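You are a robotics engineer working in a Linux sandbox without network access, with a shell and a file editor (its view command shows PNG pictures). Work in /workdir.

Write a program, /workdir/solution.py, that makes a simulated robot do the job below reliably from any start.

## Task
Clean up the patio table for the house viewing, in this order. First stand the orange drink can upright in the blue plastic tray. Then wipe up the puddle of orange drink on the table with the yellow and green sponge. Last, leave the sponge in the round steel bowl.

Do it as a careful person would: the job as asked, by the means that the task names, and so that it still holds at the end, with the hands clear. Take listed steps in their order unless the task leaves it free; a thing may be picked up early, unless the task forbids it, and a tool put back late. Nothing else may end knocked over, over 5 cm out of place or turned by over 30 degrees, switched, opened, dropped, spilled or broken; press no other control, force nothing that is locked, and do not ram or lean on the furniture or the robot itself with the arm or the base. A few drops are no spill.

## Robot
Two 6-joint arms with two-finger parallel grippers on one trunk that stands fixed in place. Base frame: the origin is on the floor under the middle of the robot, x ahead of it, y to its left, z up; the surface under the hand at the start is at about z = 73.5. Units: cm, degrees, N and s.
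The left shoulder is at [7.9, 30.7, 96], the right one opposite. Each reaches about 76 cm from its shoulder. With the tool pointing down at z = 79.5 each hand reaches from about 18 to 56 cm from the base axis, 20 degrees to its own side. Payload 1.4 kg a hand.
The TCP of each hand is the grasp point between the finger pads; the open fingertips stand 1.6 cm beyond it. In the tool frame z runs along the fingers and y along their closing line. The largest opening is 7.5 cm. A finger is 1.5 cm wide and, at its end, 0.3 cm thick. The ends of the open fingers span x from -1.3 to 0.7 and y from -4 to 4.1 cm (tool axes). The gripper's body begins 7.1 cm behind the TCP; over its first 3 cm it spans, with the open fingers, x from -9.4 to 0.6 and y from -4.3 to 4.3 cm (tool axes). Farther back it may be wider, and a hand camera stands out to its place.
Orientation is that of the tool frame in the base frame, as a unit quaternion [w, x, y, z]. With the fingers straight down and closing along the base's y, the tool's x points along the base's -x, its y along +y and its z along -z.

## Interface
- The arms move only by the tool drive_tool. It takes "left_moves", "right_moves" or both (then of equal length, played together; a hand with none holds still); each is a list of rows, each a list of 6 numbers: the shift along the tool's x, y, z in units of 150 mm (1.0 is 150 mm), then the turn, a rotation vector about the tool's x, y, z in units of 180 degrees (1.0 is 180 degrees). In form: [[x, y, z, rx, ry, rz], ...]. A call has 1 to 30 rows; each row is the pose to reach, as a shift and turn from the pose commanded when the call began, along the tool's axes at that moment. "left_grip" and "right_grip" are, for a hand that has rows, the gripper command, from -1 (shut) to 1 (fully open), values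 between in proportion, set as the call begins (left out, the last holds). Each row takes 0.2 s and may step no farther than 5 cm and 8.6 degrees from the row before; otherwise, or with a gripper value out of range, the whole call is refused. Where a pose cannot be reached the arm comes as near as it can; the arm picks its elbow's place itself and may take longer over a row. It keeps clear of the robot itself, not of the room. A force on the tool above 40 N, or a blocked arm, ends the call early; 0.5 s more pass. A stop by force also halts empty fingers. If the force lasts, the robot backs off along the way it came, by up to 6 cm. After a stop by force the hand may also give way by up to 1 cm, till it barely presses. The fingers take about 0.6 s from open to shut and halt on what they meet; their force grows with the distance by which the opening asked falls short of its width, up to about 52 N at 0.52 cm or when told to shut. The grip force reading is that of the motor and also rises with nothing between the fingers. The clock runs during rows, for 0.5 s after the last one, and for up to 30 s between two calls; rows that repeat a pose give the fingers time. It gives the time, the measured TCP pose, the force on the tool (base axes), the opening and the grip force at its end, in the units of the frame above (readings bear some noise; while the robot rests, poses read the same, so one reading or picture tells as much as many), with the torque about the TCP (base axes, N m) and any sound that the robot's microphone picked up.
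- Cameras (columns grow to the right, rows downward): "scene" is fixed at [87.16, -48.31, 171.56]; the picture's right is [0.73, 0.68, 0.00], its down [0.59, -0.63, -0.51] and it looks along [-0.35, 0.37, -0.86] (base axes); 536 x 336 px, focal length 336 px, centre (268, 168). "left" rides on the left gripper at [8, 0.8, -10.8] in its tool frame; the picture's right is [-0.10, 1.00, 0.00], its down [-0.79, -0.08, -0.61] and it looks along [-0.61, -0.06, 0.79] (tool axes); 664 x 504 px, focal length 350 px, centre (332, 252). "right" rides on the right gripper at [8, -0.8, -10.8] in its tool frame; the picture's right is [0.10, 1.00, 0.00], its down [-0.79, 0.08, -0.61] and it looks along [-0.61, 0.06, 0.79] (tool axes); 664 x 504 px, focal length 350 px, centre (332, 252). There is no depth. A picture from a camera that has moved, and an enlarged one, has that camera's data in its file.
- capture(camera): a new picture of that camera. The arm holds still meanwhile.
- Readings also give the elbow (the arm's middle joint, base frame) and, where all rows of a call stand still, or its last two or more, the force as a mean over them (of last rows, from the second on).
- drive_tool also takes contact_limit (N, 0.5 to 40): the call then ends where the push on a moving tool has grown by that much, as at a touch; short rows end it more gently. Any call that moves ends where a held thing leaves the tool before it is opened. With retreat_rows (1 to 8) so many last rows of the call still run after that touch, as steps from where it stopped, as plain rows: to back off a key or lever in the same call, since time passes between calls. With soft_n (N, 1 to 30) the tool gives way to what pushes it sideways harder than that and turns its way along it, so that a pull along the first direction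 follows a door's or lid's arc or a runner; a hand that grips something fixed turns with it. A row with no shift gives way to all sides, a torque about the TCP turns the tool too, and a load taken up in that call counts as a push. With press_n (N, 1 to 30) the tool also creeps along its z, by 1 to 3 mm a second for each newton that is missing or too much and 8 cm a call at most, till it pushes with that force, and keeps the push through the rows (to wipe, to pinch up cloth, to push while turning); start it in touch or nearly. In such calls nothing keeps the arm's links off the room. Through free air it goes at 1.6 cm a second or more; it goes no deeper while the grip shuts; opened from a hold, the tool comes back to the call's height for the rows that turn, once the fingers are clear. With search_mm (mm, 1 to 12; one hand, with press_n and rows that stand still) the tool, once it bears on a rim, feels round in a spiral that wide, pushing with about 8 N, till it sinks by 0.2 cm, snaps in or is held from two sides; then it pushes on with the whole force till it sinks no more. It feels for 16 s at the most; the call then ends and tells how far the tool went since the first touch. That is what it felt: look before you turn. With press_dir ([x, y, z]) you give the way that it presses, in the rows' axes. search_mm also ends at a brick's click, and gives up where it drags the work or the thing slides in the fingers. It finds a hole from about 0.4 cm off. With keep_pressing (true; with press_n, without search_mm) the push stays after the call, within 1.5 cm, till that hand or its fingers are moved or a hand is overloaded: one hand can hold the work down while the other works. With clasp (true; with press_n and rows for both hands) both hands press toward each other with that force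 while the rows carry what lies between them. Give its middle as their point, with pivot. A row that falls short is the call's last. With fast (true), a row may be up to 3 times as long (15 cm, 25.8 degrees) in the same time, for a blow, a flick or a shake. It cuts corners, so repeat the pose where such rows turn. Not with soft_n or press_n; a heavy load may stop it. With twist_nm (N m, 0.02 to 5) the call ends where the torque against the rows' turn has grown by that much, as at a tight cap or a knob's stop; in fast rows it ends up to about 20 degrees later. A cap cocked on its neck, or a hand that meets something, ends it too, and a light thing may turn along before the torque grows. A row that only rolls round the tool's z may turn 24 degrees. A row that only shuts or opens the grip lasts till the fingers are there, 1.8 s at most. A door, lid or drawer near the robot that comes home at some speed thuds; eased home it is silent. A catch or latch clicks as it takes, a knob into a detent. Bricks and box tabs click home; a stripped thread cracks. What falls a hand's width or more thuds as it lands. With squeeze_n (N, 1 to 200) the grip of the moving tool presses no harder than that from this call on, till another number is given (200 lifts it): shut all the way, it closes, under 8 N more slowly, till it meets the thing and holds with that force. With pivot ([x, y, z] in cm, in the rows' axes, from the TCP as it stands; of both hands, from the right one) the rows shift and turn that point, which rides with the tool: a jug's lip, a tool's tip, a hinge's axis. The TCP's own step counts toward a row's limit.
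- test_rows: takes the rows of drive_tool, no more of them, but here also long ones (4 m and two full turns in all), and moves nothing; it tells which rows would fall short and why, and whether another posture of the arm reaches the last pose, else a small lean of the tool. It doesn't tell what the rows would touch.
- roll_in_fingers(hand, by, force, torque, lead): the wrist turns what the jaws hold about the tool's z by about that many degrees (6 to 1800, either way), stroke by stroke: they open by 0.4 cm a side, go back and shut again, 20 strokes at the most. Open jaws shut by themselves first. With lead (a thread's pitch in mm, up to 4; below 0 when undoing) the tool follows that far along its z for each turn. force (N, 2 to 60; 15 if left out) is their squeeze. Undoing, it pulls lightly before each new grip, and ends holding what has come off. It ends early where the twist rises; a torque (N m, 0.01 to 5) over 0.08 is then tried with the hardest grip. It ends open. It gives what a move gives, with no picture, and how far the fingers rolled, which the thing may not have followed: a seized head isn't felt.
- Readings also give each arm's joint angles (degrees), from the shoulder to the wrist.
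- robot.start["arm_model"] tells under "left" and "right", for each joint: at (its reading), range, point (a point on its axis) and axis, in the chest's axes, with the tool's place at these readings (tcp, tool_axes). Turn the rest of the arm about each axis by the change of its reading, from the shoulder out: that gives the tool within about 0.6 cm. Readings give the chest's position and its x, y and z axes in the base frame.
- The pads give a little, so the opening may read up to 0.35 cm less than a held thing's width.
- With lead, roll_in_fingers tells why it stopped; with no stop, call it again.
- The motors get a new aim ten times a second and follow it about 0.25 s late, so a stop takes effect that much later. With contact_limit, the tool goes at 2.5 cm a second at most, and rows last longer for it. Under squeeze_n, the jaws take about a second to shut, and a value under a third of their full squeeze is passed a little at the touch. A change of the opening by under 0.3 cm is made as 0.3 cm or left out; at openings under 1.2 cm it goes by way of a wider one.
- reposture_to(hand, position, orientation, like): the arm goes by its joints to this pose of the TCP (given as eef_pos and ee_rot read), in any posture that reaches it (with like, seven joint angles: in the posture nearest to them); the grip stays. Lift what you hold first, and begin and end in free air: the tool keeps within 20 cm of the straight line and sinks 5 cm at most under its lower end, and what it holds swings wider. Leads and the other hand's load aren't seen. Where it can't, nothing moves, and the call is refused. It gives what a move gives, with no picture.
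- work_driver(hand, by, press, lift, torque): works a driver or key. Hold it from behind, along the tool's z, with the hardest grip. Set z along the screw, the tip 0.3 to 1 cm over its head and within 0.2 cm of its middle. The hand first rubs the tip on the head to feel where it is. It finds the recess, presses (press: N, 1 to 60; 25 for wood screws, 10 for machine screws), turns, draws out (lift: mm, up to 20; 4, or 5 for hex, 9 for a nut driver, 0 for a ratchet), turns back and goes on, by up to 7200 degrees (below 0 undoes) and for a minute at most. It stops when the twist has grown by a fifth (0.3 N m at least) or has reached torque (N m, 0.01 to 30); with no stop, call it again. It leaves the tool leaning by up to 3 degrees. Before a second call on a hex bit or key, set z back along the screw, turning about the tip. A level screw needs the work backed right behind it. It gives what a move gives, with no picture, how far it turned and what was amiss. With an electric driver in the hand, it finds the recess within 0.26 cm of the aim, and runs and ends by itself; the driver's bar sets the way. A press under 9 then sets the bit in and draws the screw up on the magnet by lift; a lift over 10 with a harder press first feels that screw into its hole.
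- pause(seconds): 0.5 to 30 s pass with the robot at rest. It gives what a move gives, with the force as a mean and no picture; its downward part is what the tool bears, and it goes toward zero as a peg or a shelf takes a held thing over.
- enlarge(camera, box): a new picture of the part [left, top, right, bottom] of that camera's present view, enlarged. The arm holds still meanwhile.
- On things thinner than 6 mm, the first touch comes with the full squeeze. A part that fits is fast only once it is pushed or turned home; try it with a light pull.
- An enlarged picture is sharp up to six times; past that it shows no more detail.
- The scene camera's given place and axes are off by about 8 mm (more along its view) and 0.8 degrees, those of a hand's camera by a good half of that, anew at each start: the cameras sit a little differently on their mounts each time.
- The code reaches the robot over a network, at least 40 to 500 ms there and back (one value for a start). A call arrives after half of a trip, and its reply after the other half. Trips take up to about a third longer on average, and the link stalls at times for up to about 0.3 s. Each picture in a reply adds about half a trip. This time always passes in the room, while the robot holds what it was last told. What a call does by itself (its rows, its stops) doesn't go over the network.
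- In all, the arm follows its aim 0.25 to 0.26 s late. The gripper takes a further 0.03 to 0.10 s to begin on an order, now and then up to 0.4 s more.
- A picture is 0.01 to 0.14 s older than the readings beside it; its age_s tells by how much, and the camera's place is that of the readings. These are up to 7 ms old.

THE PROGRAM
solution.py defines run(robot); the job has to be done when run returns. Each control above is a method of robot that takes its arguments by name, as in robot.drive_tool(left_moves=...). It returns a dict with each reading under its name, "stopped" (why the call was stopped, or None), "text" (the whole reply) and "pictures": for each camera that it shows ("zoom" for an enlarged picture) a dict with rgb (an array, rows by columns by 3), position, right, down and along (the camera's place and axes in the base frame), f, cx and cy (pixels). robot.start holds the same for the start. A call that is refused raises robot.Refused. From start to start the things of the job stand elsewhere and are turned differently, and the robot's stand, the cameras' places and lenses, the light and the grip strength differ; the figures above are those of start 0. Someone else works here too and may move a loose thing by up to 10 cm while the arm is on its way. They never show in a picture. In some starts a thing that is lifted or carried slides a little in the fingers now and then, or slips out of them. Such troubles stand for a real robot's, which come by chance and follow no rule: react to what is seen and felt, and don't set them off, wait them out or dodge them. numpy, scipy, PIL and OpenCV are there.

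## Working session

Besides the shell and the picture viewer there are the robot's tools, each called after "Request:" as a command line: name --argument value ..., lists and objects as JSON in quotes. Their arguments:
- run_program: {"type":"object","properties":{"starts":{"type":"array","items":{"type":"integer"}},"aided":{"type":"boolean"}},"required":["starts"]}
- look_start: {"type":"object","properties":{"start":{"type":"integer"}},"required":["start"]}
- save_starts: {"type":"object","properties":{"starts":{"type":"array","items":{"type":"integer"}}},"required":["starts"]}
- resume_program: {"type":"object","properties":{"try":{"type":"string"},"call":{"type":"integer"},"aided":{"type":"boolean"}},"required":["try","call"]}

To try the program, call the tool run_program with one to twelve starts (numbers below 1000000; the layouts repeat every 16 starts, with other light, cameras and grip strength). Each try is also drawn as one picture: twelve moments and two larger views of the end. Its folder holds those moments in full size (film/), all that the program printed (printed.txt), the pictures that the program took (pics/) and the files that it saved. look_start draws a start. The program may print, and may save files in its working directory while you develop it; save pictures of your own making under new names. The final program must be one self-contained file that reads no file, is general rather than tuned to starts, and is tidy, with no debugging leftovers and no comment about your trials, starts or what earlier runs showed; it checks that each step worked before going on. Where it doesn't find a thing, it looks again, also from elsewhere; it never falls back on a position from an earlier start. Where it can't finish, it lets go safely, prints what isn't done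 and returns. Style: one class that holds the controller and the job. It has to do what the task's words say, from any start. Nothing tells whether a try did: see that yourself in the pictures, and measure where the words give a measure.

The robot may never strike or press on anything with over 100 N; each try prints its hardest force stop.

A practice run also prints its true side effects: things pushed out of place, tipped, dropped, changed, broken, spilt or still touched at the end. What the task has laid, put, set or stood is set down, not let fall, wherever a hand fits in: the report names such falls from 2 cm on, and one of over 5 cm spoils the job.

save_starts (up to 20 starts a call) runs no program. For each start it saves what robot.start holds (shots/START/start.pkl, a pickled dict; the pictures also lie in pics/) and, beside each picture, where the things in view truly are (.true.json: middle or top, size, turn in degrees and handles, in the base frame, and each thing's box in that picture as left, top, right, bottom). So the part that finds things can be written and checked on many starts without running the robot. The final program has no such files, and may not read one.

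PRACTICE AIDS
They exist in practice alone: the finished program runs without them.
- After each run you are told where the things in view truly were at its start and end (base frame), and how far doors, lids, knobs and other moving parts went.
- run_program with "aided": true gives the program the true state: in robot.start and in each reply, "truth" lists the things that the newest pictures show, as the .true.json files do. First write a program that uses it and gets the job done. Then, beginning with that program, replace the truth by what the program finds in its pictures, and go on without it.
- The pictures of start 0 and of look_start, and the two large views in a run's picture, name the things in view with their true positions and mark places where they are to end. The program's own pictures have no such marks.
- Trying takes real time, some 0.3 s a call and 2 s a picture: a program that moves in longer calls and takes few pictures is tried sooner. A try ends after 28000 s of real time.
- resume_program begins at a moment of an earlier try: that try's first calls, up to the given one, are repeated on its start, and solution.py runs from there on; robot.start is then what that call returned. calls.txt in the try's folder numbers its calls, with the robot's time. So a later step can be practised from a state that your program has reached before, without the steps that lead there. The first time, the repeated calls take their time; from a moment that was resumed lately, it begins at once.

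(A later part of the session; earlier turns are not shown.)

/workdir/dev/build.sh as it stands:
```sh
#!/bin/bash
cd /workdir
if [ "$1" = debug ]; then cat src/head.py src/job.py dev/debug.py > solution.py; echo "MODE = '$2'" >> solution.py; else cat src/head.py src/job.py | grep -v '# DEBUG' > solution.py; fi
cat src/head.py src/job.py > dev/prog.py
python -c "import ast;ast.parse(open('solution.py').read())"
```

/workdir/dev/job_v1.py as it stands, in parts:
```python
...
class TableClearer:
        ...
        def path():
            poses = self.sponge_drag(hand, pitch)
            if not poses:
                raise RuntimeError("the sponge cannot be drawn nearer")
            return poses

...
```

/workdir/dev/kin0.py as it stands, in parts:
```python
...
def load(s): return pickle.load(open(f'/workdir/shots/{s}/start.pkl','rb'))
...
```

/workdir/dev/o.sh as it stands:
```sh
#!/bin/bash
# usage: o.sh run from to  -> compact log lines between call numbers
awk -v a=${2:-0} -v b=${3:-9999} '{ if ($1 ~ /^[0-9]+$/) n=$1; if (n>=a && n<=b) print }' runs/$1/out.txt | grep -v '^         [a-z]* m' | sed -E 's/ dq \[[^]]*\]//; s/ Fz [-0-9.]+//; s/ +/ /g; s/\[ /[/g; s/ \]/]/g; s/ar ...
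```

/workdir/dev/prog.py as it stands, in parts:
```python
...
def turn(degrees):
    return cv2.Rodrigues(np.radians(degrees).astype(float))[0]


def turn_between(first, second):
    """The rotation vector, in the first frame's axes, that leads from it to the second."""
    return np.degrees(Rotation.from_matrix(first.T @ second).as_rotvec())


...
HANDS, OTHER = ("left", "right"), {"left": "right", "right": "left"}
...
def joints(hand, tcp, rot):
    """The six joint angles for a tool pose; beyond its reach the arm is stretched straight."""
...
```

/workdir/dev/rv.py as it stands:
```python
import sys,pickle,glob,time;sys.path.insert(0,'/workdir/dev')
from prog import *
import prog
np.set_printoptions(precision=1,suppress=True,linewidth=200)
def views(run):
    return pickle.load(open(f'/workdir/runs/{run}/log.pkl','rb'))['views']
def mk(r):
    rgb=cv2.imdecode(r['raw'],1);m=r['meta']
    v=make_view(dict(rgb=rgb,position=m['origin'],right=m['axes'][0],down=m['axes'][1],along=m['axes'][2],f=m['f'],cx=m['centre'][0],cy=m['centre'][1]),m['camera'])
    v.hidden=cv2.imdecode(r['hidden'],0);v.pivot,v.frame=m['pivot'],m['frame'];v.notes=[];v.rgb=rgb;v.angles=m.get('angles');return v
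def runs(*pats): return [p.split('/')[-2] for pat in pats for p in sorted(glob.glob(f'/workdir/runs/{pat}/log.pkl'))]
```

```bash
cd /workdir/dev; bash build.sh debug; export OMP_NUM_THREADS=1; time timeout 560 python rep.py '032*' '031*' '024*' '023*' 2>&1 | tail -40; ls ../runs | sed 's/_.*//' | uniq -c | tail -20
```

```text
tray   scene 140/143 err mean [-0.38, 0.31] p50,90,100 [0.91 1.89 4.59] strain [0.05 0.41 2.6 ] score [1.08, 1.25]
tray   far   258/264 err mean [-0.61, 0.22] p50,90,100 [0.9  1.82 2.64] strain [0.2 0.9 2.9] score [1.16, 1.25]
sponge scene 141/144 err mean [-0.24, 0.61] p50,90,100 [1.06 2.03 4.26] strain [0.  0.3 1.3] score [0.97, 1.17]
sponge far   250/257 err mean [-0.47, 0.5] p50,90,100 [1.11 1.8  2.79] strain [0.25 2.21 4.2 ] score [1.08, 1.24]
sponge near  31/32 err mean [-0.92, 0.51] p50,90,100 [1.   2.33 2.42] strain [0.4 1.4 2.3] score [1.12, 1.26]
can    scene 84/88 err mean [0.0, 0.36] p50,90,100 [0.92 1.63 2.75] strain [0.   0.67 2.5 ] score [0.95, 1.12]
can    far   252/253 err mean [-0.0, 0.26] p50,90,100 [0.74 1.3  9.92] strain [0.45 1.8  4.8 ] score [1.03, 1.25]
can    near  134/137 err mean [0.12, 0.15] p50,90,100 [0.78 1.44 5.48] strain [0.3 1.  5.9] score [0.96, 1.19]
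bowl   scene 128/136 err mean [-0.0, 0.39] p50,90,100 [0.75 1.59 3.5 ] strain [0.   0.33 1.4 ] score [1.02, 1.27]
bowl   far   170/182 err mean [-0.22, 0.38] p50,90,100 [0.66 1.6  2.86] strain [0.4  2.51 8.  ] score [1.02, 1.25]
odd 46 of 52
time [0.74 2.9 ]
FALSE 031_start0 14 left can d21 sh0.7 [ 4.83 -2.59] can m0.76 a0.93 st0.3 sh0.93 mv1 sc0.98 [67.   6.2  4.5]
miss 031_start0 16 left can d21 sh1.0 [ 4.83 -2.59] can m0.60 a0.91 st0.1 sh1.01 mv1 sc0.81 [62.3  9.  28.5]
FALSE 031_start0 74 left can d21 sh0.7 [ 4.8  -1.73] can m0.75 a0.96 st0.3 sh0.93 mv1 sc0.98 [66.4  6.  52.8]
FALSE 031_start0 111 left can d21 sh0.7 [ 4.59 -2.05] can m0.77 a0.98 st0.6 sh0.92 mv1 sc1.01 [ 65.7   5.7 -69.1]
FALSE 031_start0 135 left can d20 sh0.7 [ 4.74 -2.02] can m0.76 a0.89 st0.3 sh0.96 mv1 sc0.97 [ 65.9   5.7 -73.2]
FALSE 031_start0 147 left can d19 sh0.8 [ 3.87 -1.6 ] can m0.75 a0.88 st0.6 sh0.98 mv1 sc0.95 [ 65.1   6.1 -16. ]
miss 031_start0 149 left can d16 sh0.9 [ 3.87 -1.5 ] can m0.70 a0.78 st1.8 sh1.01 mv1 sc0.85 [ 62.1   6.6 -25.7]
FALSE 031_start0 202 left can d20 sh0.6 [ 3.51 -1.58] can m0.75 a1.00 st0.5 sh0.81 mv1 sc0.99 [67.3  0.4  4.2]
miss 031_start8 15 left can d21 sh0.7 [6.06 8.55] can m0.60 a0.65 st0.5 sh0.62 mv1 sc0.70 [ 42.5   5.8 -11.2]
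FALSE 031_start8 143 left can d22 sh0.7 [ 4.71 -2.05] can m0.84 a0.98 st0.0 sh0.95 mv1 sc1.08 [61.7 12.2 -8.1]
FALSE 024_start112 65 left can d79 sh0.0 [9.42 2.71] fallen_can m0.79 a0.98 st0.0 sh0.98 mv1 sc0.98 [ 86.5 -23.2 236.6]
FALSE 024_start112 68 left can d79 sh0.0 [9.25 2.52] fallen_can m0.79 a0.93 st0.0 sh0.95 mv1 sc0.96 [ 86.2 -23.3 227.3]
FALSE 024_start112 76 right can d59 sh0.7 [9.87 0.99] fallen_can m0.72 a0.93 st0.1 sh0.95 mv1 sc0.94 [ 86.9 -24.6 356.1]
FALSE 024_start116 59 right tray d47 sh0.0 [-3.52 -4.5 ] tray m0.82 a0.63 st1.7 sh0.64 mv1 sc0.90 [74.3  1.  44.5]
16 bad
      3 013
      4 014
     12 015
      1 016
      6 017
      3 018
      6 019
      4 020
     10 021
      8 022
     10 023
     10 024
      4 025
      8 026
      2 027
     10 028
     10 029
      8 030
      4 031
     10 032
real	5m41.641s
user	11m15.229s
sys	0m1.863s
```

Request:
run_program --starts '[144,145,146,147,148,149,150,151,152,153,154,155]' --aided true

```text
start 144: the program ran to its end; ended at 161 s after 79 calls; force stops 0; side effects: none; picture: runs/033_start144/film.png
truly, at the start (base frame, cm): drink can middle [62.2, 8.8, 79.3], turned 50.0 degrees; blue plastic tray middle [80.5, -25.0, 76.2], turned -132.0 degrees; sponge middle [47.9, -29.6, 75.1]; dog bowl middle [35.6, -10.4, 76.2], turned -129.0 degrees
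truly, at the end (base frame, cm): drink can middle [77.1, -26.6, 79.6], turned 16.0 degrees; blue plastic tray middle [80.5, -25.0, 76.2], turned -132.0 degrees; sponge middle [36.3, -10.7, 75.5]; dog bowl middle [35.6, -10.4, 76.2], turned -129.0 degrees
truly, parts that move: drink can ring pull turns from 0 (shut) to 100 (open) degrees: -0 at the start, -0 to -0 on the way, -0 at the end

start 145: the program ran to its end; ended at 161 s after 82 calls; force stops 0; side effects: none; picture: runs/033_start145/film.png
truly, at the start (base frame, cm): drink can middle [55.4, 5.9, 79.3], turned 35.0 degrees; blue plastic tray middle [75.1, 10.4, 76.2], turned 113.0 degrees; sponge middle [62.6, -23.8, 75.1]; dog bowl middle [42.0, -26.0, 76.2], turned 180.0 degrees; drink can ring pull middle [55.1, 6.3, 84.9], turned to -0.0 degrees (shut 0.0, open 100.0)
truly, at the end (base frame, cm): drink can middle [72.9, 12.0, 79.6], turned 45.0 degrees; blue plastic tray middle [75.1, 10.4, 76.2], turned 113.0 degrees; sponge middle [42.2, -25.6, 75.5]; dog bowl middle [43.0, -25.9, 76.2], turned 180.0 degrees
truly, parts that move: drink can ring pull turns from 0 (shut) to 100 (open) degrees: -0 at the start, -0 to -0 on the way, -0 at the end

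start 146: the program ran to its end; ended at 178 s after 92 calls; force stops 0; side effects: none; picture: runs/033_start146/film.png
truly, at the start (base frame, cm): drink can middle [41.4, 10.0, 79.3], turned -93.0 degrees; blue plastic tray middle [64.6, 37.4, 76.2], turned -78.0 degrees; sponge middle [72.3, 12.9, 75.1]; dog bowl middle [62.2, -9.9, 76.2], turned -135.0 degrees; drink can ring pull middle [41.9, 9.9, 84.9], turned to -0.0 degrees (shut 0.0, open 100.0)
truly, at the end (base frame, cm): drink can middle [63.9, 37.4, 79.6], turned -57.0 degrees; blue plastic tray middle [64.6, 37.4, 76.2], turned -78.0 degrees; sponge middle [62.6, -9.8, 75.5]; dog bowl middle [62.2, -9.8, 76.2], turned -136.0 degrees
truly, parts that move: drink can ring pull turns from 0 (shut) to 100 (open) degrees: -0 at the start, -0 to -0 on the way, -0 at the end

start 147: the program ran to its end; ended at 302 s after 132 calls; force stops 0; side effects: none; picture: runs/033_start147/film.png
truly, at the start (base frame, cm): drink can middle [51.2, 0.8, 79.3], turned 4.0 degrees; blue plastic tray middle [82.6, -24.2, 76.2], turned -40.0 degrees; sponge middle [55.6, -36.8, 75.1]; dog bowl middle [36.1, -11.7, 76.2], turned 54.0 degrees; drink can ring pull middle [51.2, 1.4, 84.9], turned to -0.0 degrees (shut 0.0, open 100.0)
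truly, at the end (base frame, cm): drink can middle [79.2, -22.0, 79.6], turned -52.0 degrees; blue plastic tray middle [82.6, -24.2, 76.2], turned -40.0 degrees; sponge middle [37.3, -11.7, 75.5]; dog bowl middle [36.1, -11.7, 76.2], turned 54.0 degrees
truly, parts that move: drink can ring pull turns from 0 (shut) to 100 (open) degrees: -0 at the start, -0 to -0 on the way, -0 at the end
the right arm stopped: stopped in row 3 (right hand): the held thing left the tool
the right arm stopped: stopped in row 10 (right hand): the held thing left the tool

start 148: the program ran to its end; ended at 205 s after 102 calls; force stops 0; side effects: none; picture: runs/033_start148/film.png
truly, at the start (base frame, cm): drink can middle [51.1, 5.0, 79.3], turned 64.0 degrees; blue plastic tray middle [78.3, 6.0, 76.2], turned 18.0 degrees; sponge middle [66.6, -27.4, 75.1]; dog bowl middle [34.3, -26.7, 76.2], turned 100.0 degrees; drink can ring pull middle [50.6, 5.2, 84.9], turned to -0.0 degrees (shut 0.0, open 100.0)
truly, at the end (base frame, cm): drink can middle [74.9, 6.1, 79.6], turned 75.0 degrees; blue plastic tray middle [78.3, 6.0, 76.2], turned 18.0 degrees; sponge middle [36.4, -26.7, 75.5]; dog bowl middle [35.3, -26.6, 76.2], turned 100.0 degrees
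truly, parts that move: drink can ring pull turns from 0 (shut) to 100 (open) degrees: -0 at the start, -0 to -0 on the way, -0 at the end
wipe puddle: the sponge is out of reach

start 149: the program ran to its end; ended at 174 s after 94 calls; force stops 0; side effects: none; picture: runs/033_start149/film.png
truly, at the start (base frame, cm): drink can middle [42.3, 29.8, 79.3], turned -179.0 degrees; blue plastic tray middle [65.8, 34.2, 76.2], turned 5.0 degrees; sponge middle [67.7, 1.9, 75.1]; dog bowl middle [56.5, -10.1, 76.2], turned -133.0 degrees; drink can ring pull middle [42.4, 29.2, 84.9], turned to -0.0 degrees (shut 0.0, open 100.0)
truly, at the end (base frame, cm): drink can middle [65.2, 34.1, 79.6], turned -175.0 degrees; blue plastic tray middle [65.8, 34.2, 76.2], turned 5.0 degrees; sponge middle [56.2, -9.4, 75.5]; dog bowl middle [56.9, -10.3, 76.2], turned -133.0 degrees; drink can ring pull middle [65.3, 33.5, 85.3], turned to -0.0 degrees (shut 0.0, open 100.0)
truly, parts that move: drink can ring pull turns from 0 (shut) to 100 (open) degrees: -0 at the start, -0 to -0 on the way, -0 at the end

start 150: the program ran to its end; ended at 195 s after 95 calls; force stops 0; side effects: none; picture: runs/033_start150/film.png
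truly, at the start (base frame, cm): drink can middle [51.4, 4.1, 79.3], turned -105.0 degrees; blue plastic tray middle [66.5, 16.6, 76.2], turned 95.0 degrees; sponge middle [53.6, -25.8, 75.1]; dog bowl middle [37.0, -26.0, 76.2], turned 180.0 degrees; drink can ring pull middle [52.0, 3.9, 84.9], turned to -0.0 degrees (shut 0.0, open 100.0)
truly, at the end (base frame, cm): drink can middle [65.6, 16.8, 79.6], turned -89.0 degrees; blue plastic tray middle [66.5, 16.6, 76.2], turned 95.0 degrees; sponge middle [37.3, -25.4, 75.5]; dog bowl middle [37.7, -25.9, 76.2], turned 180.0 degrees
truly, parts that move: drink can ring pull turns from 0 (shut) to 100 (open) degrees: -0 at the start, -0 to -0 on the way, -0 at the end

start 151: the program ran to its end; ended at 238 s after 115 calls; force stops 0; side effects: none; picture: runs/033_start151/film.png
truly, at the start (base frame, cm): drink can middle [37.3, 31.5, 79.3], turned -43.0 degrees; blue plastic tray middle [57.6, 55.5, 76.2], turned 61.0 degrees; sponge middle [74.4, 26.6, 75.1]; dog bowl middle [47.9, 5.2, 76.2], turned 54.0 degrees; drink can ring pull middle [37.7, 31.9, 84.9], turned to -0.0 degrees (shut 0.0, open 100.0)
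truly, at the end (base frame, cm): drink can middle [57.2, 55.2, 79.6], turned -20.0 degrees; blue plastic tray middle [57.6, 55.5, 76.2], turned 61.0 degrees; sponge middle [47.6, 5.9, 75.5]; dog bowl middle [48.0, 5.2, 76.2], turned 54.0 degrees
truly, parts that move: drink can ring pull turns from 0 (shut) to 100 (open) degrees: -0 at the start, -0 to -0 on the way, -0 at the end
the can has been moved

start 152: the program ran to its end; ended at 195 s after 101 calls; force stops 0; side effects: none; picture: runs/033_start152/film.png
truly, at the start (base frame, cm): drink can middle [49.5, 12.1, 79.3], turned -89.0 degrees; blue plastic tray middle [75.7, 8.2, 76.2], turned 143.0 degrees; sponge middle [68.0, -31.7, 75.1]; dog bowl middle [41.4, -26.8, 76.2], turned 177.0 degrees; drink can ring pull middle [50.1, 12.1, 84.9], turned to -0.0 degrees (shut 0.0, open 100.0)
truly, at the end (base frame, cm): drink can middle [74.0, 9.1, 79.6], turned -83.0 degrees; blue plastic tray middle [75.7, 8.2, 76.2], turned 143.0 degrees; sponge middle [41.1, -26.5, 75.5]; dog bowl middle [41.6, -26.8, 76.2], turned 177.0 degrees
truly, parts that move: drink can ring pull turns from 0 (shut) to 100 (open) degrees: -0 at the start, -0 to -0 on the way, -0 at the end

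start 153: the program ran to its end; ended at 173 s after 84 calls; force stops 0; side effects: none; picture: runs/033_start153/film.png
truly, at the start (base frame, cm): drink can middle [47.8, 15.2, 79.3], turned 11.0 degrees; blue plastic tray middle [68.2, 9.9, 76.2], turned 69.0 degrees; sponge middle [63.7, -14.7, 75.1]; dog bowl middle [37.0, -26.0, 76.2], turned 180.0 degrees; drink can ring pull middle [47.7, 15.7, 84.9], turned to -0.0 degrees (shut 0.0, open 100.0)
truly, at the end (base frame, cm): drink can middle [66.1, 7.7, 79.6], turned 10.0 degrees; blue plastic tray middle [68.2, 9.9, 76.2], turned 69.0 degrees; sponge middle [37.7, -25.9, 75.5]; dog bowl middle [37.4, -26.0, 76.2], turned -180.0 degrees
truly, parts that move: drink can ring pull turns from 0 (shut) to 100 (open) degrees: -0 at the start, -0 to -0 on the way, -0 at the end

start 154: the program ran to its end; ended at 246 s after 109 calls; force stops 0; side effects: none; picture: runs/033_start154/film.png
truly, at the start (base frame, cm): drink can middle [49.9, 5.7, 79.3], turned 151.0 degrees; blue plastic tray middle [75.7, -7.3, 76.2], turned 144.0 degrees; sponge middle [68.1, -31.1, 75.1]; dog bowl middle [38.2, -31.2, 76.2], turned 77.0 degrees; drink can ring pull middle [49.6, 5.2, 84.9], turned to -0.0 degrees (shut 0.0, open 100.0)
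truly, at the end (base frame, cm): drink can middle [73.2, -6.1, 79.6], turned 123.0 degrees; blue plastic tray middle [75.7, -7.3, 76.2], turned 144.0 degrees; sponge middle [38.4, -30.5, 75.5]; dog bowl middle [38.2, -31.2, 76.2], turned 77.0 degrees
truly, parts that move: drink can ring pull turns from 0 (shut) to 100 (open) degrees: -0 at the start, -0 to -0 on the way, -0 at the end
the can has been moved
the right arm stopped: stopped in row 7 (right hand): the arm was blocked
recover: the right arm stopped: stopped in row 4 (right hand): the arm was blocked

start 155: the program ran to its end; ended at 161 s after 80 calls; force stops 0; side effects: none; picture: runs/033_start155/film.png
truly, at the start (base frame, cm): drink can middle [51.7, 2.8, 79.3], turned 58.0 degrees; blue plastic tray middle [71.5, 5.8, 76.2], turned 135.0 degrees; sponge middle [55.5, -35.4, 75.1]; dog bowl middle [37.0, -31.0, 76.2], turned 180.0 degrees; drink can ring pull middle [51.2, 3.1, 84.9], turned to -0.0 degrees (shut 0.0, open 100.0)
truly, at the end (base frame, cm): drink can middle [68.8, 7.8, 79.6], turned 64.0 degrees; blue plastic tray middle [71.5, 5.8, 76.2], turned 135.0 degrees; sponge middle [36.5, -30.8, 75.5]; dog bowl middle [37.0, -31.0, 76.2], turned 180.0 degrees
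truly, parts that move: drink can ring pull turns from 0 (shut) to 100 (open) degrees: -0 at the start, -0 to -0 on the way, -0 at the end
```

```bash
cd /workdir; grep -n "blocked" runs/033_start154/out.txt | cut -c1-220; n=$(grep -m1 -B3 "blocked" runs/033_start154/out.txt | grep -o '!! [0-9]*' | head -1 | cut -c4-); echo $n; W=260 dev/o.sh 033_start154 $((n-12)) $((n+12))
```

```text
57:      !! 36 ['stops so far: 1', 'stopped in row 7 (right hand): the arm was blocked; the commanded pose is now the measured one']
59:stand can in tray: the right arm stopped: stopped in row 7 (right hand): the arm was blocked; the commanded pose is now the measured one
60:      !! 37 ['stops so far: 2', 'stopped in row 4 (right hand): the arm was blocked; the commanded pose is now the measured one']
62:recover: the right arm stopped: stopped in row 4 (right hand): the arm was blocked; the commanded pose is now the measured one
36
 24 t60 l approach/inspect/travel/rest at [34.9 31.1 103.2] err [0.3 -0. 0.4] g 7.5 0.1
 25 t63 r pick_can/approach/inspect/travel at [43.6 9.4 88.5] err [-0.4 -0.4 -2.1] g 7.5 0.1
 26 LOOK right 0.3s can:[49.3 15.8 -30.2]e[-1. 0.6] cam [-0.3 -0. 0.1 0. -0. -0.1 1.2 -0. -0.8 -0. 1.1 4.5 0.7 3.2]
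 27 t66 r pick_can/approach/inspect/travel at [46.5 12.7 87.7] err [0.3 0.2 0.3] g 7.5 0.1
 28 LOOK right 0.4s can:[49.4 15.9 -3.2]e[-0.9 0.7] cam [-0.3 -0.1 0.1 0. -0. -0.1 1.3 -0.1 -0.8 -0.1 1.1 4.3 0.6 3.]
 REL can before [-3.42, 0.08, 2.4] after [-3.39, 0.12, 2.44] radial 0.0
 PLAN plan_can ('right', 65) 0.1s
 29 t71 r pick_can/seize_can/close_in/travel at [44.9 11.6 83.6] err [-0.4 0. -0.2] g 7.5 0.1
 30 LOOK right 0.9s can:[49.3 15.8 -21.6]e[-1. 0.6] cam [-0.3 -0.4 0.1 0.1 -0. 0.1 1.2 -0.4 -0.7 1. -0.8 5.7 0.8 3.1]
 REL can before [-2.37, -0.37, 5.71] after [-2.46, -0.61, 5.03] radial 0.0
 31 t74 r pick_can/seize_can/slide at [46.1 12.7 83.3] err [-0.1 0.2 0.1] g 7.5 0.1
 32 t76 r pick_can/seize_can/slide at [49.4 15.8 81.3] err [0. 0. 0.2] g 7.5 0.1
 33 t78 r _can_in_tray/pick_can/seize_can/take/set_fingers at [49.4 15.9 81.3] err [0.1 0.1 0.2] g 6.42 30.8
 34 t79 r pick_can/seize_can/take at [49.4 15.9 81.4] err [0.1 0.1 0.3] g 6.42 30.7
 !! 36 ['stops so far: 1', 'stopped in row 7 (right hand): the arm was blocked; the commanded pose is now the measured one']
 36 t82 r pick_can/seize_can/take/slide at [48.7 15.1 81.6] err [0. -0. 0.] g 6.42 31.1 held [0.6 -0.9 -2.2] 4.0
stand can in tray: the right arm stopped: stopped in row 7 (right hand): the arm was blocked; the commanded pose is now the measured one
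 !! 37 ['stops so far: 2', 'stopped in row 4 (right hand): the arm was blocked; the commanded pose is now the measured one']
 37 t84 r recover/slide at [48.6 15. 83.9] err [0. 0. -0.] g 6.42 31.0 held [0.6 -0.9 -2.2] 4.0
recover: the right arm stopped: stopped in row 4 (right hand): the arm was blocked; the commanded pose is now the measured one
 !! 38 ['stops so far: 2']
 !! 39 ['stops so far: 2']
 39 t90 r hover_over/carry/travel at [61.2 7.8 84.9] err [0.1 0.1 0.6] g 6.42 31.3 held [0.5 -0.2 -2.4] 2.0
 SEAT 0.0 0
 41 LOOK scene 0.1s tray:[74.2 -7. 143.]e[-1.5 0.3] cam [-0.4 0.5 -1.1 -0.4 -0.2 0.2 1.4 -1.2]
 !! 42 ['stops so far: 2']
 42 t94 r hover_over/carry/travel at [73.2 -6.2 89.2] err [0.2 -0.1 0.8] g 6.37 31.4 held [0.2 0.1 -2.8] 3.0
 43 LOOK scene 0.1s tray:[74.2 -7. 142.9]e[-1.5 0.3] cam [-0.5 0.5 -1.1 -0.4 -0.2 0.3 1.4 -1.]
 44 LOOK left 0.8s tray:[74.2 -7. 143.1]e[-1.5 0.3] cam [-0. -0.4 0. 0. -0. -0. -0.3 -1.2 -0.2 -2.7 0.4 1.9 -0.1 1.5]
 !! 45 ['stops so far: 2']
 45 t98 r f/set_down/slide at [73.1 -6.2 83.3] err [0.1 -0.1 0.3] g 6.33 29.7 held [-0. -0.1 -3.] 4.0
 !! 46 ['stops so far: 2']
 46 t100 r f/set_down/slide at [73.1 -6.3 82.4] err [0.1 -0.1 0.8] g 6.33 29.3 held [-0.1 -0. -2.7] 2.0
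 !! 47 ['stops so far: 2']
 47 t102 r f/set_down/slide at [73.3 -6.2 82.3] err [0.2 -0.1 1.] g 6.33 29.4 held [-0.1 -0.1 -2.6] 1.0
 PLAN set_down 0.5098918339765532 0.0s
 !! 48 ['stops so far: 2']
 48 t103 r let_go at [73.3 -6.1 82.4] err [0. 0.1 0.2] g 6.33 29.0
 !! 49 ['stops so far: 2']
```

View /workdir/runs/033_start154/film.png

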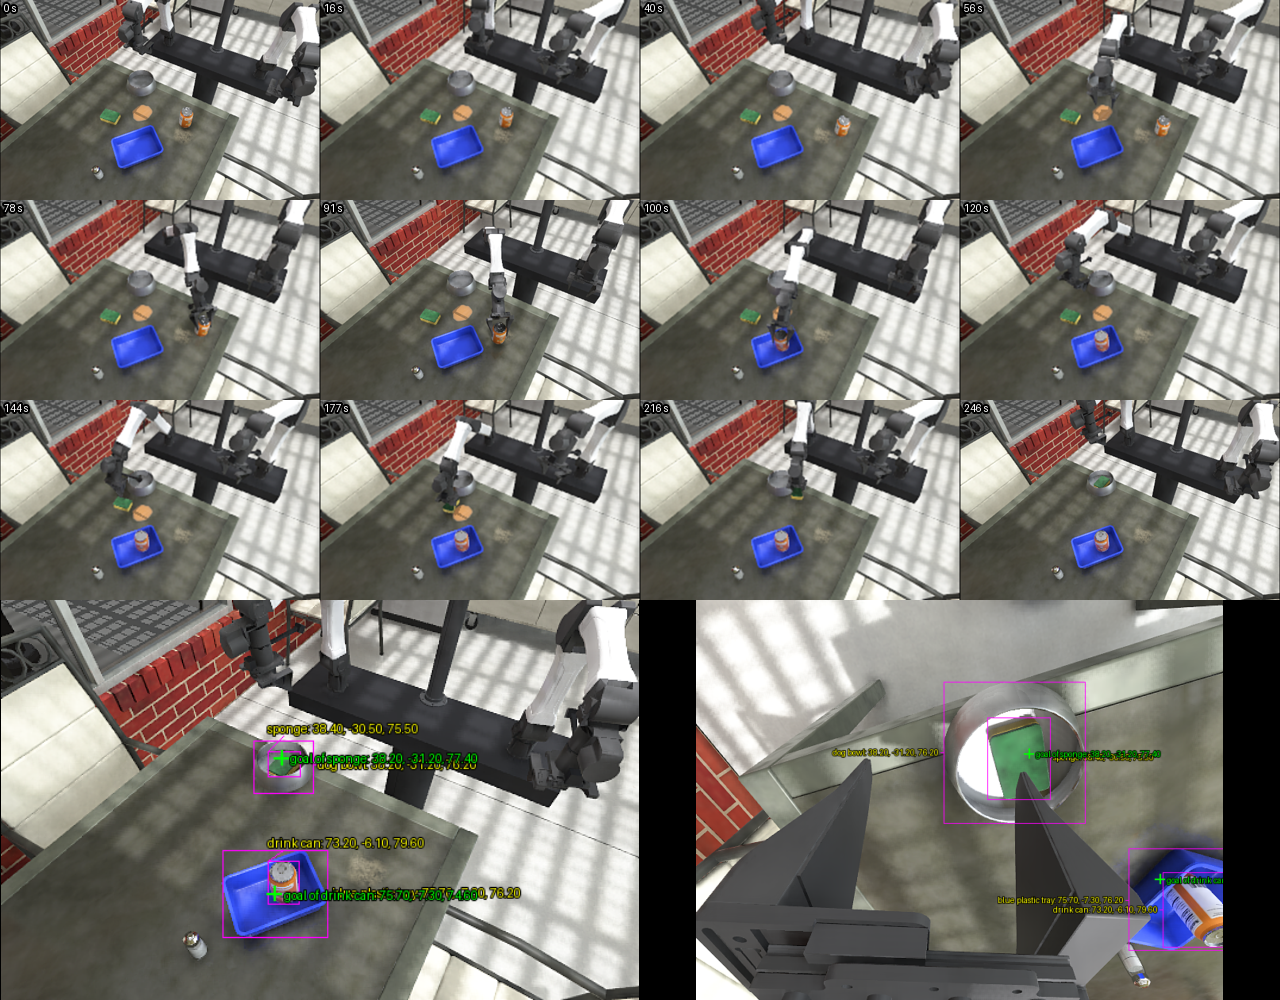

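```bash
cd /workdir/dev; cat > /tmp/l.py <<'E'
import pickle,sys,numpy as np
np.set_printoptions(precision=2,suppress=True,linewidth=200)
L=pickle.load(open(f'/workdir/runs/{sys.argv[1]}/log.pkl','rb'))['log']
h=sys.argv[4]
for n in range(int(sys.argv[2]),int(sys.argv[3])+1):
    name,k,o=L[n-1]
    rows=k.get(h+'_moves')
    print(n,name,'t',o.get('t'),o.get(h+'_eef_pos'),'q',o.get(h+'_joint angles'),'F',o.get(h+'_ft_force'),'T',o.get(h+'_wrist_torque'),o.get('stopped'))
    if rows and len(sys.argv)>5: print(np.array(rows)*[15,15,15,180,180,180])
E
python /tmp/l.py 033_start154 31 39 right 1; grep -l "blocked" ../runs/0[23]*/out.txt
```

```text
31 drive_tool t 74.0 [46.68, 13.63, 85.84] q [47.5, 43.3, 0.0, 104.0, -38.3, 90.8, -3.3] F [-1.5, -1.4, 0.8] T [-0.1, 0.0, 0.05] None
[[-1.27 -0.69  1.22  1.11 -2.18 -0.  ]
 [-1.27 -0.69  1.22  1.11 -2.18 -0.  ]]
32 drive_tool t 76.4 [49.93, 16.88, 83.96] q [47.2, 53.7, 0.0, 89.1, -34.1, 90.6, -3.3] F [-3.6, -4.3, 1.8] T [0.04, -0.05, 0.05] None
[[ 0.29  0.02  0.34 -0.03  0.59 -0.01]
 [ 0.58  0.05  0.99 -0.06  1.1  -0.02]
 [ 0.68  0.07  1.9  -0.06  1.1  -0.02]
 [ 0.78  0.09  2.89 -0.06  1.1  -0.02]
 [ 0.88  0.11  3.8  -0.06  1.1  -0.02]
 [ 0.96  0.13  4.49 -0.06  1.1  -0.02]
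 [ 1.    0.14  4.88 -0.06  1.1  -0.02]
 [ 1.    0.14  4.88 -0.06  1.1  -0.02]]
33 drive_tool t 78.2 [50.0, 16.93, 83.96] q [47.2, 53.8, 0.0, 88.6, -33.6, 90.6, -3.3] F [-2.9, -3.7, 3.6] T [-0.05, 0.02, 0.03] None
[[0. 0. 0. 0. 0. 0.]]
34 drive_tool t 79.4 [49.99, 16.95, 83.97] q [47.2, 53.8, 0.0, 88.6, -33.6, 90.6, -3.3] F [-2.0, -2.2, 2.0] T [-0.06, 0.01, 0.03] None
[[0. 0. 0. 0. 0. 0.]
 [0. 0. 0. 0. 0. 0.]]
35 capture t None None q None F None T None None
36 drive_tool t 82.5 [49.36, 16.26, 84.12] q [47.2, 51.5, 0.0, 88.8, -27.6, 90.6, -3.1] F [0.1, -0.7, -1.7] T [0.02, -0.01, -0.01] stopped in row 7 (right hand): the arm was blocked; the commanded pose is now the measured one
[[-2.78 -0.15 -0.13  0.19 -3.49  0.04]
 [-5.79 -0.32 -0.49  0.39 -7.01  0.09]
 [-6.95 -0.39 -0.73  0.45 -7.99  0.1 ]
 [-7.49 -0.42 -0.95  0.45 -8.02  0.1 ]
 [-7.91 -0.45 -1.13  0.45 -8.03  0.1 ]
 [-8.13 -0.46 -1.23  0.45 -8.03  0.1 ]
 [-8.13 -0.46 -1.23  0.45 -8.03  0.1 ]]
37 drive_tool t 84.5 [49.26, 16.1, 86.37] q [47.2, 48.3, 0.0, 88.6, -23.9, 90.6, -3.3] F [-0.4, -0.2, -0.7] T [0.09, -0.06, -0.04] stopped in row 4 (right hand): the arm was blocked; the commanded pose is now the measured one
[[-3.05 -0.18 -0.45  0.18 -3.07  0.02]
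 [-6.23 -0.36 -0.96  0.36 -6.28  0.04]
 [-7.62 -0.44 -1.29  0.43 -7.4   0.05]
 [-7.62 -0.44 -1.29  0.43 -7.4   0.05]]
38 reposture_to t 85.6 [48.39, 15.3, 84.18] q [47.3, 48.9, 0.0, 89.4, -21.0, 90.6, -3.1] F [-2.6, -4.8, -1.5] T [0.17, -0.15, 0.02] None
39 drive_tool t 89.9 [61.95, 8.82, 87.49] q [35.2, 57.0, 0.0, 71.4, -18.3, 90.9, -3.3] F [-6.1, -3.7, -2.5] T [0.06, -0.16, 0.02] None
[[ -1.82  -0.63   0.34   0.61  -2.76   0.19]
 [ -3.35  -1.28   0.48   1.22  -5.14   0.37]
 [ -4.03  -2.05   0.66   1.89  -6.13   0.6 ]
 [ -4.13  -2.95   0.91   2.64  -6.21   0.89]
 [ -4.23  -3.99   1.18   3.5   -6.31   1.21]
 [ -4.33  -5.15   1.45   4.44  -6.41   1.56]
 [ -4.42  -6.39   1.72   5.45  -6.52   1.93]
 [ -4.51  -7.67   1.96   6.48  -6.64   2.31]
 [ -4.58  -8.96   2.17   7.51  -6.75   2.69]
 [ -4.63 -10.22   2.35   8.5   -6.86   3.05]
 [ -4.67 -11.41   2.48   9.44  -6.96   3.37]
 [ -4.69 -12.48   2.59  10.28  -7.05   3.65]
 [ -4.71 -13.42   2.66  11.01  -7.13   3.89]
 [ -4.71 -14.18   2.71  11.61  -7.19   4.09]
 [ -4.82 -14.76   2.69  12.05  -7.24   4.24]
 [ -4.9  -15.13   2.66  12.34  -7.27   4.33]
 [ -4.9  -15.13   2.66  12.34  -7.27   4.33]]
../runs/022_start106/out.txt
../runs/033_start154/out.txt
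```

```bash
cd /workdir/dev; cat > /tmp/dv.py <<'E'
import pickle,sys,glob,numpy as np
sys.path.insert(0,'/workdir/dev')
from prog import *
np.set_printoptions(precision=2,suppress=True,linewidth=200)
rows=[]
def ms(o,h):
    w,x,y,z=o[h+'_ee_rot'];return np.array(o[h+'_eef_pos'],float),Rotation.from_quat([x,y,z,w]).as_matrix()
for f in sorted(glob.glob('/workdir/runs/0[23][0-9]_*/log.pkl')):
    try: L=pickle.load(open(f,'rb'))['log']
    except Exception as e: continue
    cmd={}
    for n,(name,k,o) in enumerate(L,1):
        if name=='reposture_to':
            w,x,y,z=k['orientation'];cmd[k['hand']]=np.array(k['position']),Rotation.from_quat([x,y,z,w]).as_matrix()
        if name=='drive_tool':
            for h in HANDS:
                if h+'_moves' in k and h in cmd:
                    r=np.array(k[h+'_moves'][-1]);p,R=cmd[h];cmd[h]=p+R@r[:3]*15,R@turn(r[3:]*180)
                    m=ms(o,h);rows.append((np.linalg.norm(m[0]-cmd[h][0]),np.linalg.norm(turn_between(m[1],cmd[h][1])),f.split('/')[3],n,h,o['stopped'],joints(h,*cmd[h])-joints(h,*m),len(k[h+'_moves'])))
                    if o['stopped']: del cmd[h]
ok=[r for r in rows if not r[5]]
print(len(ok),np.percentile([r[0] for r in ok],[50,90,99,99.9,100]),np.percentile([r[1] for r in ok],[50,90,99,99.9,100]))
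for r in sorted(ok,key=lambda r:-r[0])[:15]: print(round(r[0],2),round(r[1],1),*r[2:])
print()
for r in sorted(ok,key=lambda r:-r[1])[:5]: print(round(r[0],2),round(r[1],1),*r[2:])
print()
for r in rows:
    if r[5] and 'left the tool' not in r[5]: print(round(r[0],2),round(r[1],1),*r[2:])
E
OMP_NUM_THREADS=1 python /tmp/dv.py | cut -c1-230; grep -B3 -A3 -m1 blocked ../runs/022_start106/out.txt | cut -c1-250
```

```text
6246 [0.54 3.09 4.74 5.86 7.93] [ 0.8   4.86  7.18  8.22 11.37]
7.93 9.1 030_start12 175 right None [ 0.57 -2.48 -6.5   0.32  0.67 -1.13] 7
6.59 8.1 030_start0 81 right None [-0.19 -3.21 -1.44 -3.42 -0.22  0.05] 5
6.27 7.9 028_start0 53 right None [-0.1  -2.87 -1.6  -3.4  -0.02  0.13] 5
6.26 7.8 030_start11 94 left None [-0.06 -3.16 -0.65 -3.99 -0.11  0.04] 7
6.22 8.3 030_start11 95 left None [ 0.18 -3.22 -0.23 -4.82 -0.28  0.04] 15
5.9 7.7 030_start12 211 right None [ 0.39 -3.36 -3.09 -1.04  0.07 -1.26] 7
5.87 11.4 022_start104 18 left None [ 0.14  2.15  1.49  7.58 -0.7  -1.53] 2
5.82 8.6 030_start11 98 left None [ 0.14 -2.9  -0.22 -5.53 -0.39 -0.08] 14
5.81 7.7 030_start12 212 right None [ 0.46 -2.98 -3.41 -1.17  0.03 -1.18] 4
5.8 7.2 030_start12 176 right None [ 0.33 -2.69 -4.57  0.81  2.13 -0.75] 30
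5.75 11.1 022_start104 17 left None [ 0.03  2.18  1.41  7.39 -0.59 -1.63] 2
5.63 7.2 021_start80 21 right None [ 0.19 -2.56 -1.47 -3.19 -0.12  0.08] 7
5.6 10.8 022_start104 16 left None [ 0.13  2.07  1.4   7.22 -0.59 -1.19] 2
5.52 7.4 021_start83 23 right None [-0.3  -2.33 -1.75 -3.37 -0.05  0.23] 30
5.51 7.3 024_start112 24 right None [ 0.12 -2.97 -0.38 -3.92  0.05  0.07] 7

5.87 11.4 022_start104 18 left None [ 0.14  2.15  1.49  7.58 -0.7  -1.53] 2
5.75 11.1 022_start104 17 left None [ 0.03  2.18  1.41  7.39 -0.59 -1.63] 2
5.6 10.8 022_start104 16 left None [ 0.13  2.07  1.4   7.22 -0.59 -1.19] 2
4.98 9.4 022_start104 15 left None [ 0.11  1.96  1.34  6.04 -0.47 -0.83] 2
7.93 9.1 030_start12 175 right None [ 0.57 -2.48 -6.5   0.32  0.67 -1.13] 7

7.69 11.2 022_start106 36 right stopped in row 7 (right hand): the arm was blocked; the commanded pose is now the measured one [ 0.17 -3.2  -2.08 -5.96 -0.08 -0.06] 7
7.7 11.1 033_start154 36 right stopped in row 7 (right hand): the arm was blocked; the commanded pose is now the measured one [-0.09 -3.35 -1.88 -5.89 -0.36  0.05] 7
 33 t82 r stand_can_in_tray/pick_can/slide at [48.5 15.4 81.3] err [-0.   0.1  0.2] dq [ 0.  -0.1  0.3 -0.8  0.2 -0.3] g 7.5 0.1 Fz 3.4
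 34 t84 r stand_can_in_tray/pick_can/take/set_fingers at [48.5 15.4 81.4] err [0.  0.2 0.3] dq [ 0.  -0.1 -0.1 -0.1  0.3 -0.3] g 6.45 31.0 Fz 2.6
 35 t85 r stand_can_in_tray/pick_can/take at [48.5 15.4 81.4] err [0.  0.2 0.3] dq [ 0.  -0.1 -0.1 -0.1  0.3 -0.3] g 6.45 31.0 Fz 1.8
      !! 36 ['stops so far: 1', 'stopped in row 7 (right hand): the arm was blocked; the commanded pose is now the measured one']
 36 t88 r stand_can_in_tray/pick_can/take/slide at [47.8 14.6 81.6] err [ 0. -0.  0.] dq [0. 0. 0. 0. 0. 0.] g 6.45 31.3 Fz 0.0 held [ 0.9 -0.5 -2.2] 4.0
stand can in tray: the right arm stopped: stopped in row 7 (right hand): the arm was blocked; the commanded pose is now the measured one
      !! 37 ['stops so far: 2', 'stopped in row 4 (right hand): the arm was blocked; the commanded pose is now the measured one']
```

```bash
cd /workdir; sed -n 30,40p runs/033_start154/calls.txt | cut -c1-150; cat > solution.py <<'E'
import numpy as np
ROWS=np.array([[-2.78,-0.15,-0.13,0.19,-3.49,0.04],[-5.79,-0.32,-0.49,0.39,-7.01,0.09],[-6.95,-0.39,-0.73,0.45,-7.99,0.1],[-7.49,-0.42,-0.95,0.45,-8.02,0.1],[-7.91,-0.45,-1.13,0.45,-8.03,0.1],[-8.13,-0.46,-1.23,0.45,-8.03,0.1],[-8.13,-0.46,-1.23,0.45,-8.03,0.1]])/[15,15,15,180,180,180]
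def show(o): print(o['t'],o['right_eef_pos'],o['right_joint angles'],o['right_ft_force'],o['stopped'])
def run(robot):
    print(robot.test_rows(right_moves=ROWS.tolist())['text'][:400])
    show(robot.drive_tool(right_moves=ROWS[:3].tolist()))
    for i in range(6): show(robot.drive_tool(right_moves=[[-0.5/15,0,-0.2/15,0,0,0]]))
    show(robot.drive_tool(right_moves=[[0]*6]*4))
E
```

```text
30 71.7 s capture
31 74.0 s drive_tool
32 76.4 s drive_tool
33 78.2 s drive_tool
34 79.4 s drive_tool
35 79.6 s capture
36 82.5 s drive_tool
37 84.5 s drive_tool
38 85.6 s reposture_to
39 89.9 s drive_tool
40 90.2 s capture
```

Request:
resume_program --try "033_start154" --call 34 --aided true

```text
start 154: the program ran to its end; ended at 89 s after 9 calls; force stops 0; side effects: cold can is still touched; sponge was laid on the spill, not wiped over it; picture: runs/034_start154/film.png
truly, at the start (base frame, cm): drink can middle [49.9, 5.7, 79.3], turned 151.0 degrees; blue plastic tray middle [75.7, -7.3, 76.2], turned 144.0 degrees; sponge middle [68.1, -31.1, 75.1]; dog bowl middle [38.2, -31.2, 76.2], turned 77.0 degrees; drink can ring pull middle [49.6, 5.2, 84.9], turned to -0.0 degrees (shut 0.0, open 100.0)
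truly, at the end (base frame, cm): drink can middle [50.2, 15.1, 83.6], turned 151.0 degrees; blue plastic tray middle [75.7, -7.3, 76.2], turned 144.0 degrees; sponge middle [68.1, -31.1, 75.1]; dog bowl middle [38.2, -31.2, 76.2], turned 77.0 degrees; drink can ring pull middle [49.9, 14.6, 89.3], turned to -0.0 degrees (shut 0.0, open 100.0)
truly, parts that move: drink can ring pull turns from 0 (shut) to 100 (open) degrees: -0 at the start, -0 to -0 on the way, -0 at the end
every row is in reach
81.1 [50.14, 16.95, 85.16] [47.2, 52.4, 0.0, 88.5, -32.4, 90.6, -3.3] [0.5, 1.6, -7.2] None
82.1 [50.16, 16.97, 85.9] [47.1, 51.4, 0.0, 88.4, -31.6, 90.6, -3.3] [3.6, 4.4, -8.8] None
83.1 [50.15, 17.01, 86.51] [47.2, 50.7, 0.0, 88.4, -31.1, 90.7, -3.3] [3.2, 3.1, -5.8] None
84.1 [50.13, 16.99, 87.05] [47.2, 49.9, 0.0, 88.4, -30.2, 90.7, -3.3] [3.3, 2.8, -6.1] None
85.1 [50.1, 17.03, 87.76] [47.3, 49.1, 0.0, 88.4, -29.7, 90.7, -3.2] [3.2, 4.4, -6.7] None
86.0 [50.01, 16.96, 88.12] [47.3, 48.5, 0.0, 88.5, -29.0, 90.7, -3.2] [4.1, 5.2, -5.2] None
87.1 [49.95, 16.98, 88.71] [47.3, 47.7, 0.0, 88.5, -28.3, 90.7, -3.2] [1.7, 1.1, -5.3] None
88.7 [49.96, 16.95, 88.71] [47.3, 47.6, 0.0, 88.6, -28.3, 90.7, -3.2] [3.1, 3.1, -5.9] None
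```

```bash
cd /workdir/dev; cat >> /tmp/dv.py <<'E'
print()
g=[]
for a,b in zip(rows,rows[1:]):
    if a[2]==b[2] and a[4]==b[4] and not b[5] and not a[5] and b[3]-a[3]<3: g.append((b[0]-a[0],b[0],b[1]-a[1],*b[2:]))
for r in sorted(g,key=lambda r:-r[0])[:12]: print(round(r[0],2),round(r[1],2),round(r[2],1),*r[3:])
E
OMP_NUM_THREADS=1 python /tmp/dv.py | cut -c1-230 | tail -12
```

```text
5.37 6.26 6.9 030_start11 94 left None [-0.06 -3.16 -0.65 -3.99 -0.11  0.04] 7
5.05 7.93 6.2 030_start12 175 right None [ 0.57 -2.48 -6.5   0.32  0.67 -1.13] 7
4.9 5.39 6.3 032_start128 23 right None [ 0.07 -2.88 -0.76 -3.12 -0.2   0.1 ] 7
4.85 5.5 6.0 032_start0 23 right None [ 0.01 -3.11 -0.63 -3.04  0.07  0.16] 7
4.84 5.47 6.0 028_start0 23 right None [ 0.1  -3.17 -0.45 -3.13  0.05  0.14] 7
4.82 5.63 6.5 021_start80 21 right None [ 0.19 -2.56 -1.47 -3.19 -0.12  0.08] 7
4.79 4.96 6.5 026_start13 40 right None [-0.37 -2.55 -1.23 -2.87  0.46 -0.09] 6
4.75 5.43 6.3 029_start128 40 right None [-0.05 -2.78 -1.69 -2.44 -0.26  0.06] 7
4.74 5.43 6.4 033_start144 23 right None [ 0.08 -2.78 -0.69 -3.69 -0.17  0.18] 7
4.72 5.51 6.4 024_start112 24 right None [ 0.12 -2.97 -0.38 -3.92  0.05  0.07] 7
4.66 5.4 6.2 028_start0 49 right None [ 0.12 -2.86 -0.47 -3.7   0.22  0.03] 7
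4.63 5.32 6.2 023_start16 22 right None [ 0.12 -2.9  -0.57 -3.29 -0.19  0.2 ] 7
```

```bash
cd /workdir; cat > solution.py <<'E'
import numpy as np
from scipy.spatial.transform import Rotation as R
ROWS=np.array([[-2.78,-0.15,-0.13,0.19,-3.49,0.04],[-5.79,-0.32,-0.49,0.39,-7.01,0.09],[-6.95,-0.39,-0.73,0.45,-7.99,0.1],[-7.49,-0.42,-0.95,0.45,-8.02,0.1],[-7.91,-0.45,-1.13,0.45,-8.03,0.1],[-8.13,-0.46,-1.23,0.45,-8.03,0.1],[-8.13,-0.46,-1.23,0.45,-8.03,0.1]])
def run(robot):
    p0,q0=robot.start['right_eef_pos'],robot.start['right_ee_rot']
    def go(calls):
        cur=np.zeros(6);res=[]
        for rows in calls:
            r0=R.from_rotvec(cur[3:],degrees=True)
            rel=[np.r_[r0.inv().apply(r[:3]-cur[:3])/15,(r0.inv()*R.from_rotvec(r[3:],degrees=True)).as_rotvec(degrees=True)/180].tolist() for r in rows]
            o=robot.drive_tool(right_moves=rel);cur=rows[-1];res.append((o['right_eef_pos'][2],(o['stopped'] or '')[:17]))
            if o['stopped']: break
        robot.reposture_to(hand='right',position=p0,orientation=q0);robot.pause(seconds=0.5)
        return res
    print('orig',go([ROWS]))
    print('orig',go([ROWS]))
    print('norepeat',go([ROWS[:6]]))
    print('3+4',go([ROWS[:3],ROWS[3:]]))
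    print('2+5',go([ROWS[[0,1,1]],ROWS[2:]]))
    print('slow',go([np.linspace(0,1,15)[1:,None]*ROWS[-1]]))
    print('long',go([ROWS[[0,1,2,3,4,5,5,5,5,5,5,5]]]))
    print('higher',go([ROWS[[0,1,2,3,4,5,5]]*[1.15,1.15,1.15,1,1,1]]))
    print('lower',go([ROWS*0.9]))
E
```

```text
(no output)
```

Request:
resume_program --try "033_start154" --call 34 --aided true

```text
start 154: the program ran to its end; ended at 125 s after 27 calls; force stops 0; side effects: cold can is still touched; sponge was laid on the spill, not wiped over it; picture: runs/035_start154/film.png
truly, at the start (base frame, cm): drink can middle [49.9, 5.7, 79.3], turned 151.0 degrees; blue plastic tray middle [75.7, -7.3, 76.2], turned 144.0 degrees; sponge middle [68.1, -31.1, 75.1]; dog bowl middle [38.2, -31.2, 76.2], turned 77.0 degrees; drink can ring pull middle [49.6, 5.2, 84.9], turned to -0.0 degrees (shut 0.0, open 100.0)
truly, at the end (base frame, cm): drink can middle [49.9, 14.8, 79.3], turned 150.0 degrees; blue plastic tray middle [75.7, -7.3, 76.2], turned 144.0 degrees; sponge middle [68.1, -31.1, 75.1]; dog bowl middle [38.2, -31.2, 76.2], turned 77.0 degrees; drink can ring pull middle [49.7, 14.3, 84.9], turned to -0.0 degrees (shut 0.0, open 100.0)
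truly, parts that move: drink can ring pull turns from 0 (shut) to 100 (open) degrees: -0 at the start, -0 to -0 on the way, -0 at the end
orig [(84.13, 'stopped in row 7 ')]
orig [(84.66, 'stopped in row 7 ')]
norepeat [(84.81, 'stopped in row 6 ')]
3+4 [(83.98, 'stopped in row 3 ')]
2+5 [(83.97, 'stopped in row 3 ')]
slow [(84.53, 'stopped in row 14')]
long [(86.84, '')]
higher [(85.94, 'stopped in row 7 ')]
lower [(86.63, '')]
```

```bash
cd /workdir; python - <<'E'
s=open('solution.py').read()
s=s[:s.index("    print('orig'")]
s+="""    for n in (2,3,4,3,2,4,6):
        print(n,go([ROWS[[0,1,2,3,4,5]+[5]*n]]))
    for n in (3,6):
        print('higher',n,go([ROWS[[0,1,2,3,4,5]+[5]*n]*[1.15,1.15,1.15,1,1,1]]))
    print('overshoot',go([np.vstack([ROWS[:6]*[1.1,1.1,1.1,1,1,1],ROWS[5:]])]))
"""
open('solution.py','w').write(s)
E
```

```text
(no output)
```

Request:
resume_program --try "033_start154" --call 34 --aided true

```text
start 154: the program ran to its end; ended at 135 s after 30 calls; force stops 0; side effects: cold can is still touched; sponge was laid on the spill, not wiped over it; picture: runs/036_start154/film.png
truly, at the start (base frame, cm): drink can middle [49.9, 5.7, 79.3], turned 151.0 degrees; blue plastic tray middle [75.7, -7.3, 76.2], turned 144.0 degrees; sponge middle [68.1, -31.1, 75.1]; dog bowl middle [38.2, -31.2, 76.2], turned 77.0 degrees; drink can ring pull middle [49.6, 5.2, 84.9], turned to -0.0 degrees (shut 0.0, open 100.0)
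truly, at the end (base frame, cm): drink can middle [49.8, 14.7, 79.3], turned 150.0 degrees; blue plastic tray middle [75.7, -7.3, 76.2], turned 144.0 degrees; sponge middle [68.1, -31.1, 75.1]; dog bowl middle [38.2, -31.2, 76.2], turned 77.0 degrees; drink can ring pull middle [49.4, 14.0, 85.0], turned to -0.0 degrees (shut 0.0, open 100.0)
truly, parts that move: drink can ring pull turns from 0 (shut) to 100 (open) degrees: -0 at the start, -0 to -0 on the way, -0 at the end
2 [(84.12, 'stopped in row 8 ')]
3 [(84.78, 'stopped in row 9 ')]
4 [(84.68, 'stopped in row 10')]
3 [(84.88, 'stopped in row 9 ')]
2 [(84.58, 'stopped in row 8 ')]
4 [(84.85, 'stopped in row 10')]
6 [(86.86, '')]
higher 3 [(85.97, 'stopped in row 9 ')]
higher 6 [(86.01, 'stopped in row 12')]
overshoot [(85.37, 'stopped in row 8 ')]
```

```bash
cd /workdir; python - <<'E'
s=open('solution.py').read()
s=s[:s.index("    for n in (2,3,4,3")]
s+="""    E=ROWS[-1];U=np.array([-0.906,0,-0.42,0,0,0])
    def seg(a,b,n): return np.vstack([np.linspace(a,b,n+1)[1:],b])
    print('half',go([seg(0*E,E/2,2),seg(E/2,E,4)]))
    print('half',go([seg(0*E,E/2,2),seg(E/2,E,4)]))
    print('half+high',go([seg(0*E,E/2,2),seg(E/2,E+1.5*U,4)]))
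    print('half+up6',go([seg(0*E,E/2,2),seg(E/2,E,4),seg(E,E+6*U,5)]))
    print('thirds+up6',go([seg(0*E,E/3,1),seg(E/3,2*E/3,2),seg(2*E/3,E,2),seg(E,E+6*U,5)]))
    print('sixths+up3',go([seg(i*E/6,(i+1)*E/6,1) for i in range(6)]+[seg(E,E+3*U,3)]))
"""
open('solution.py','w').write(s)
E
```

```text
(no output)
```

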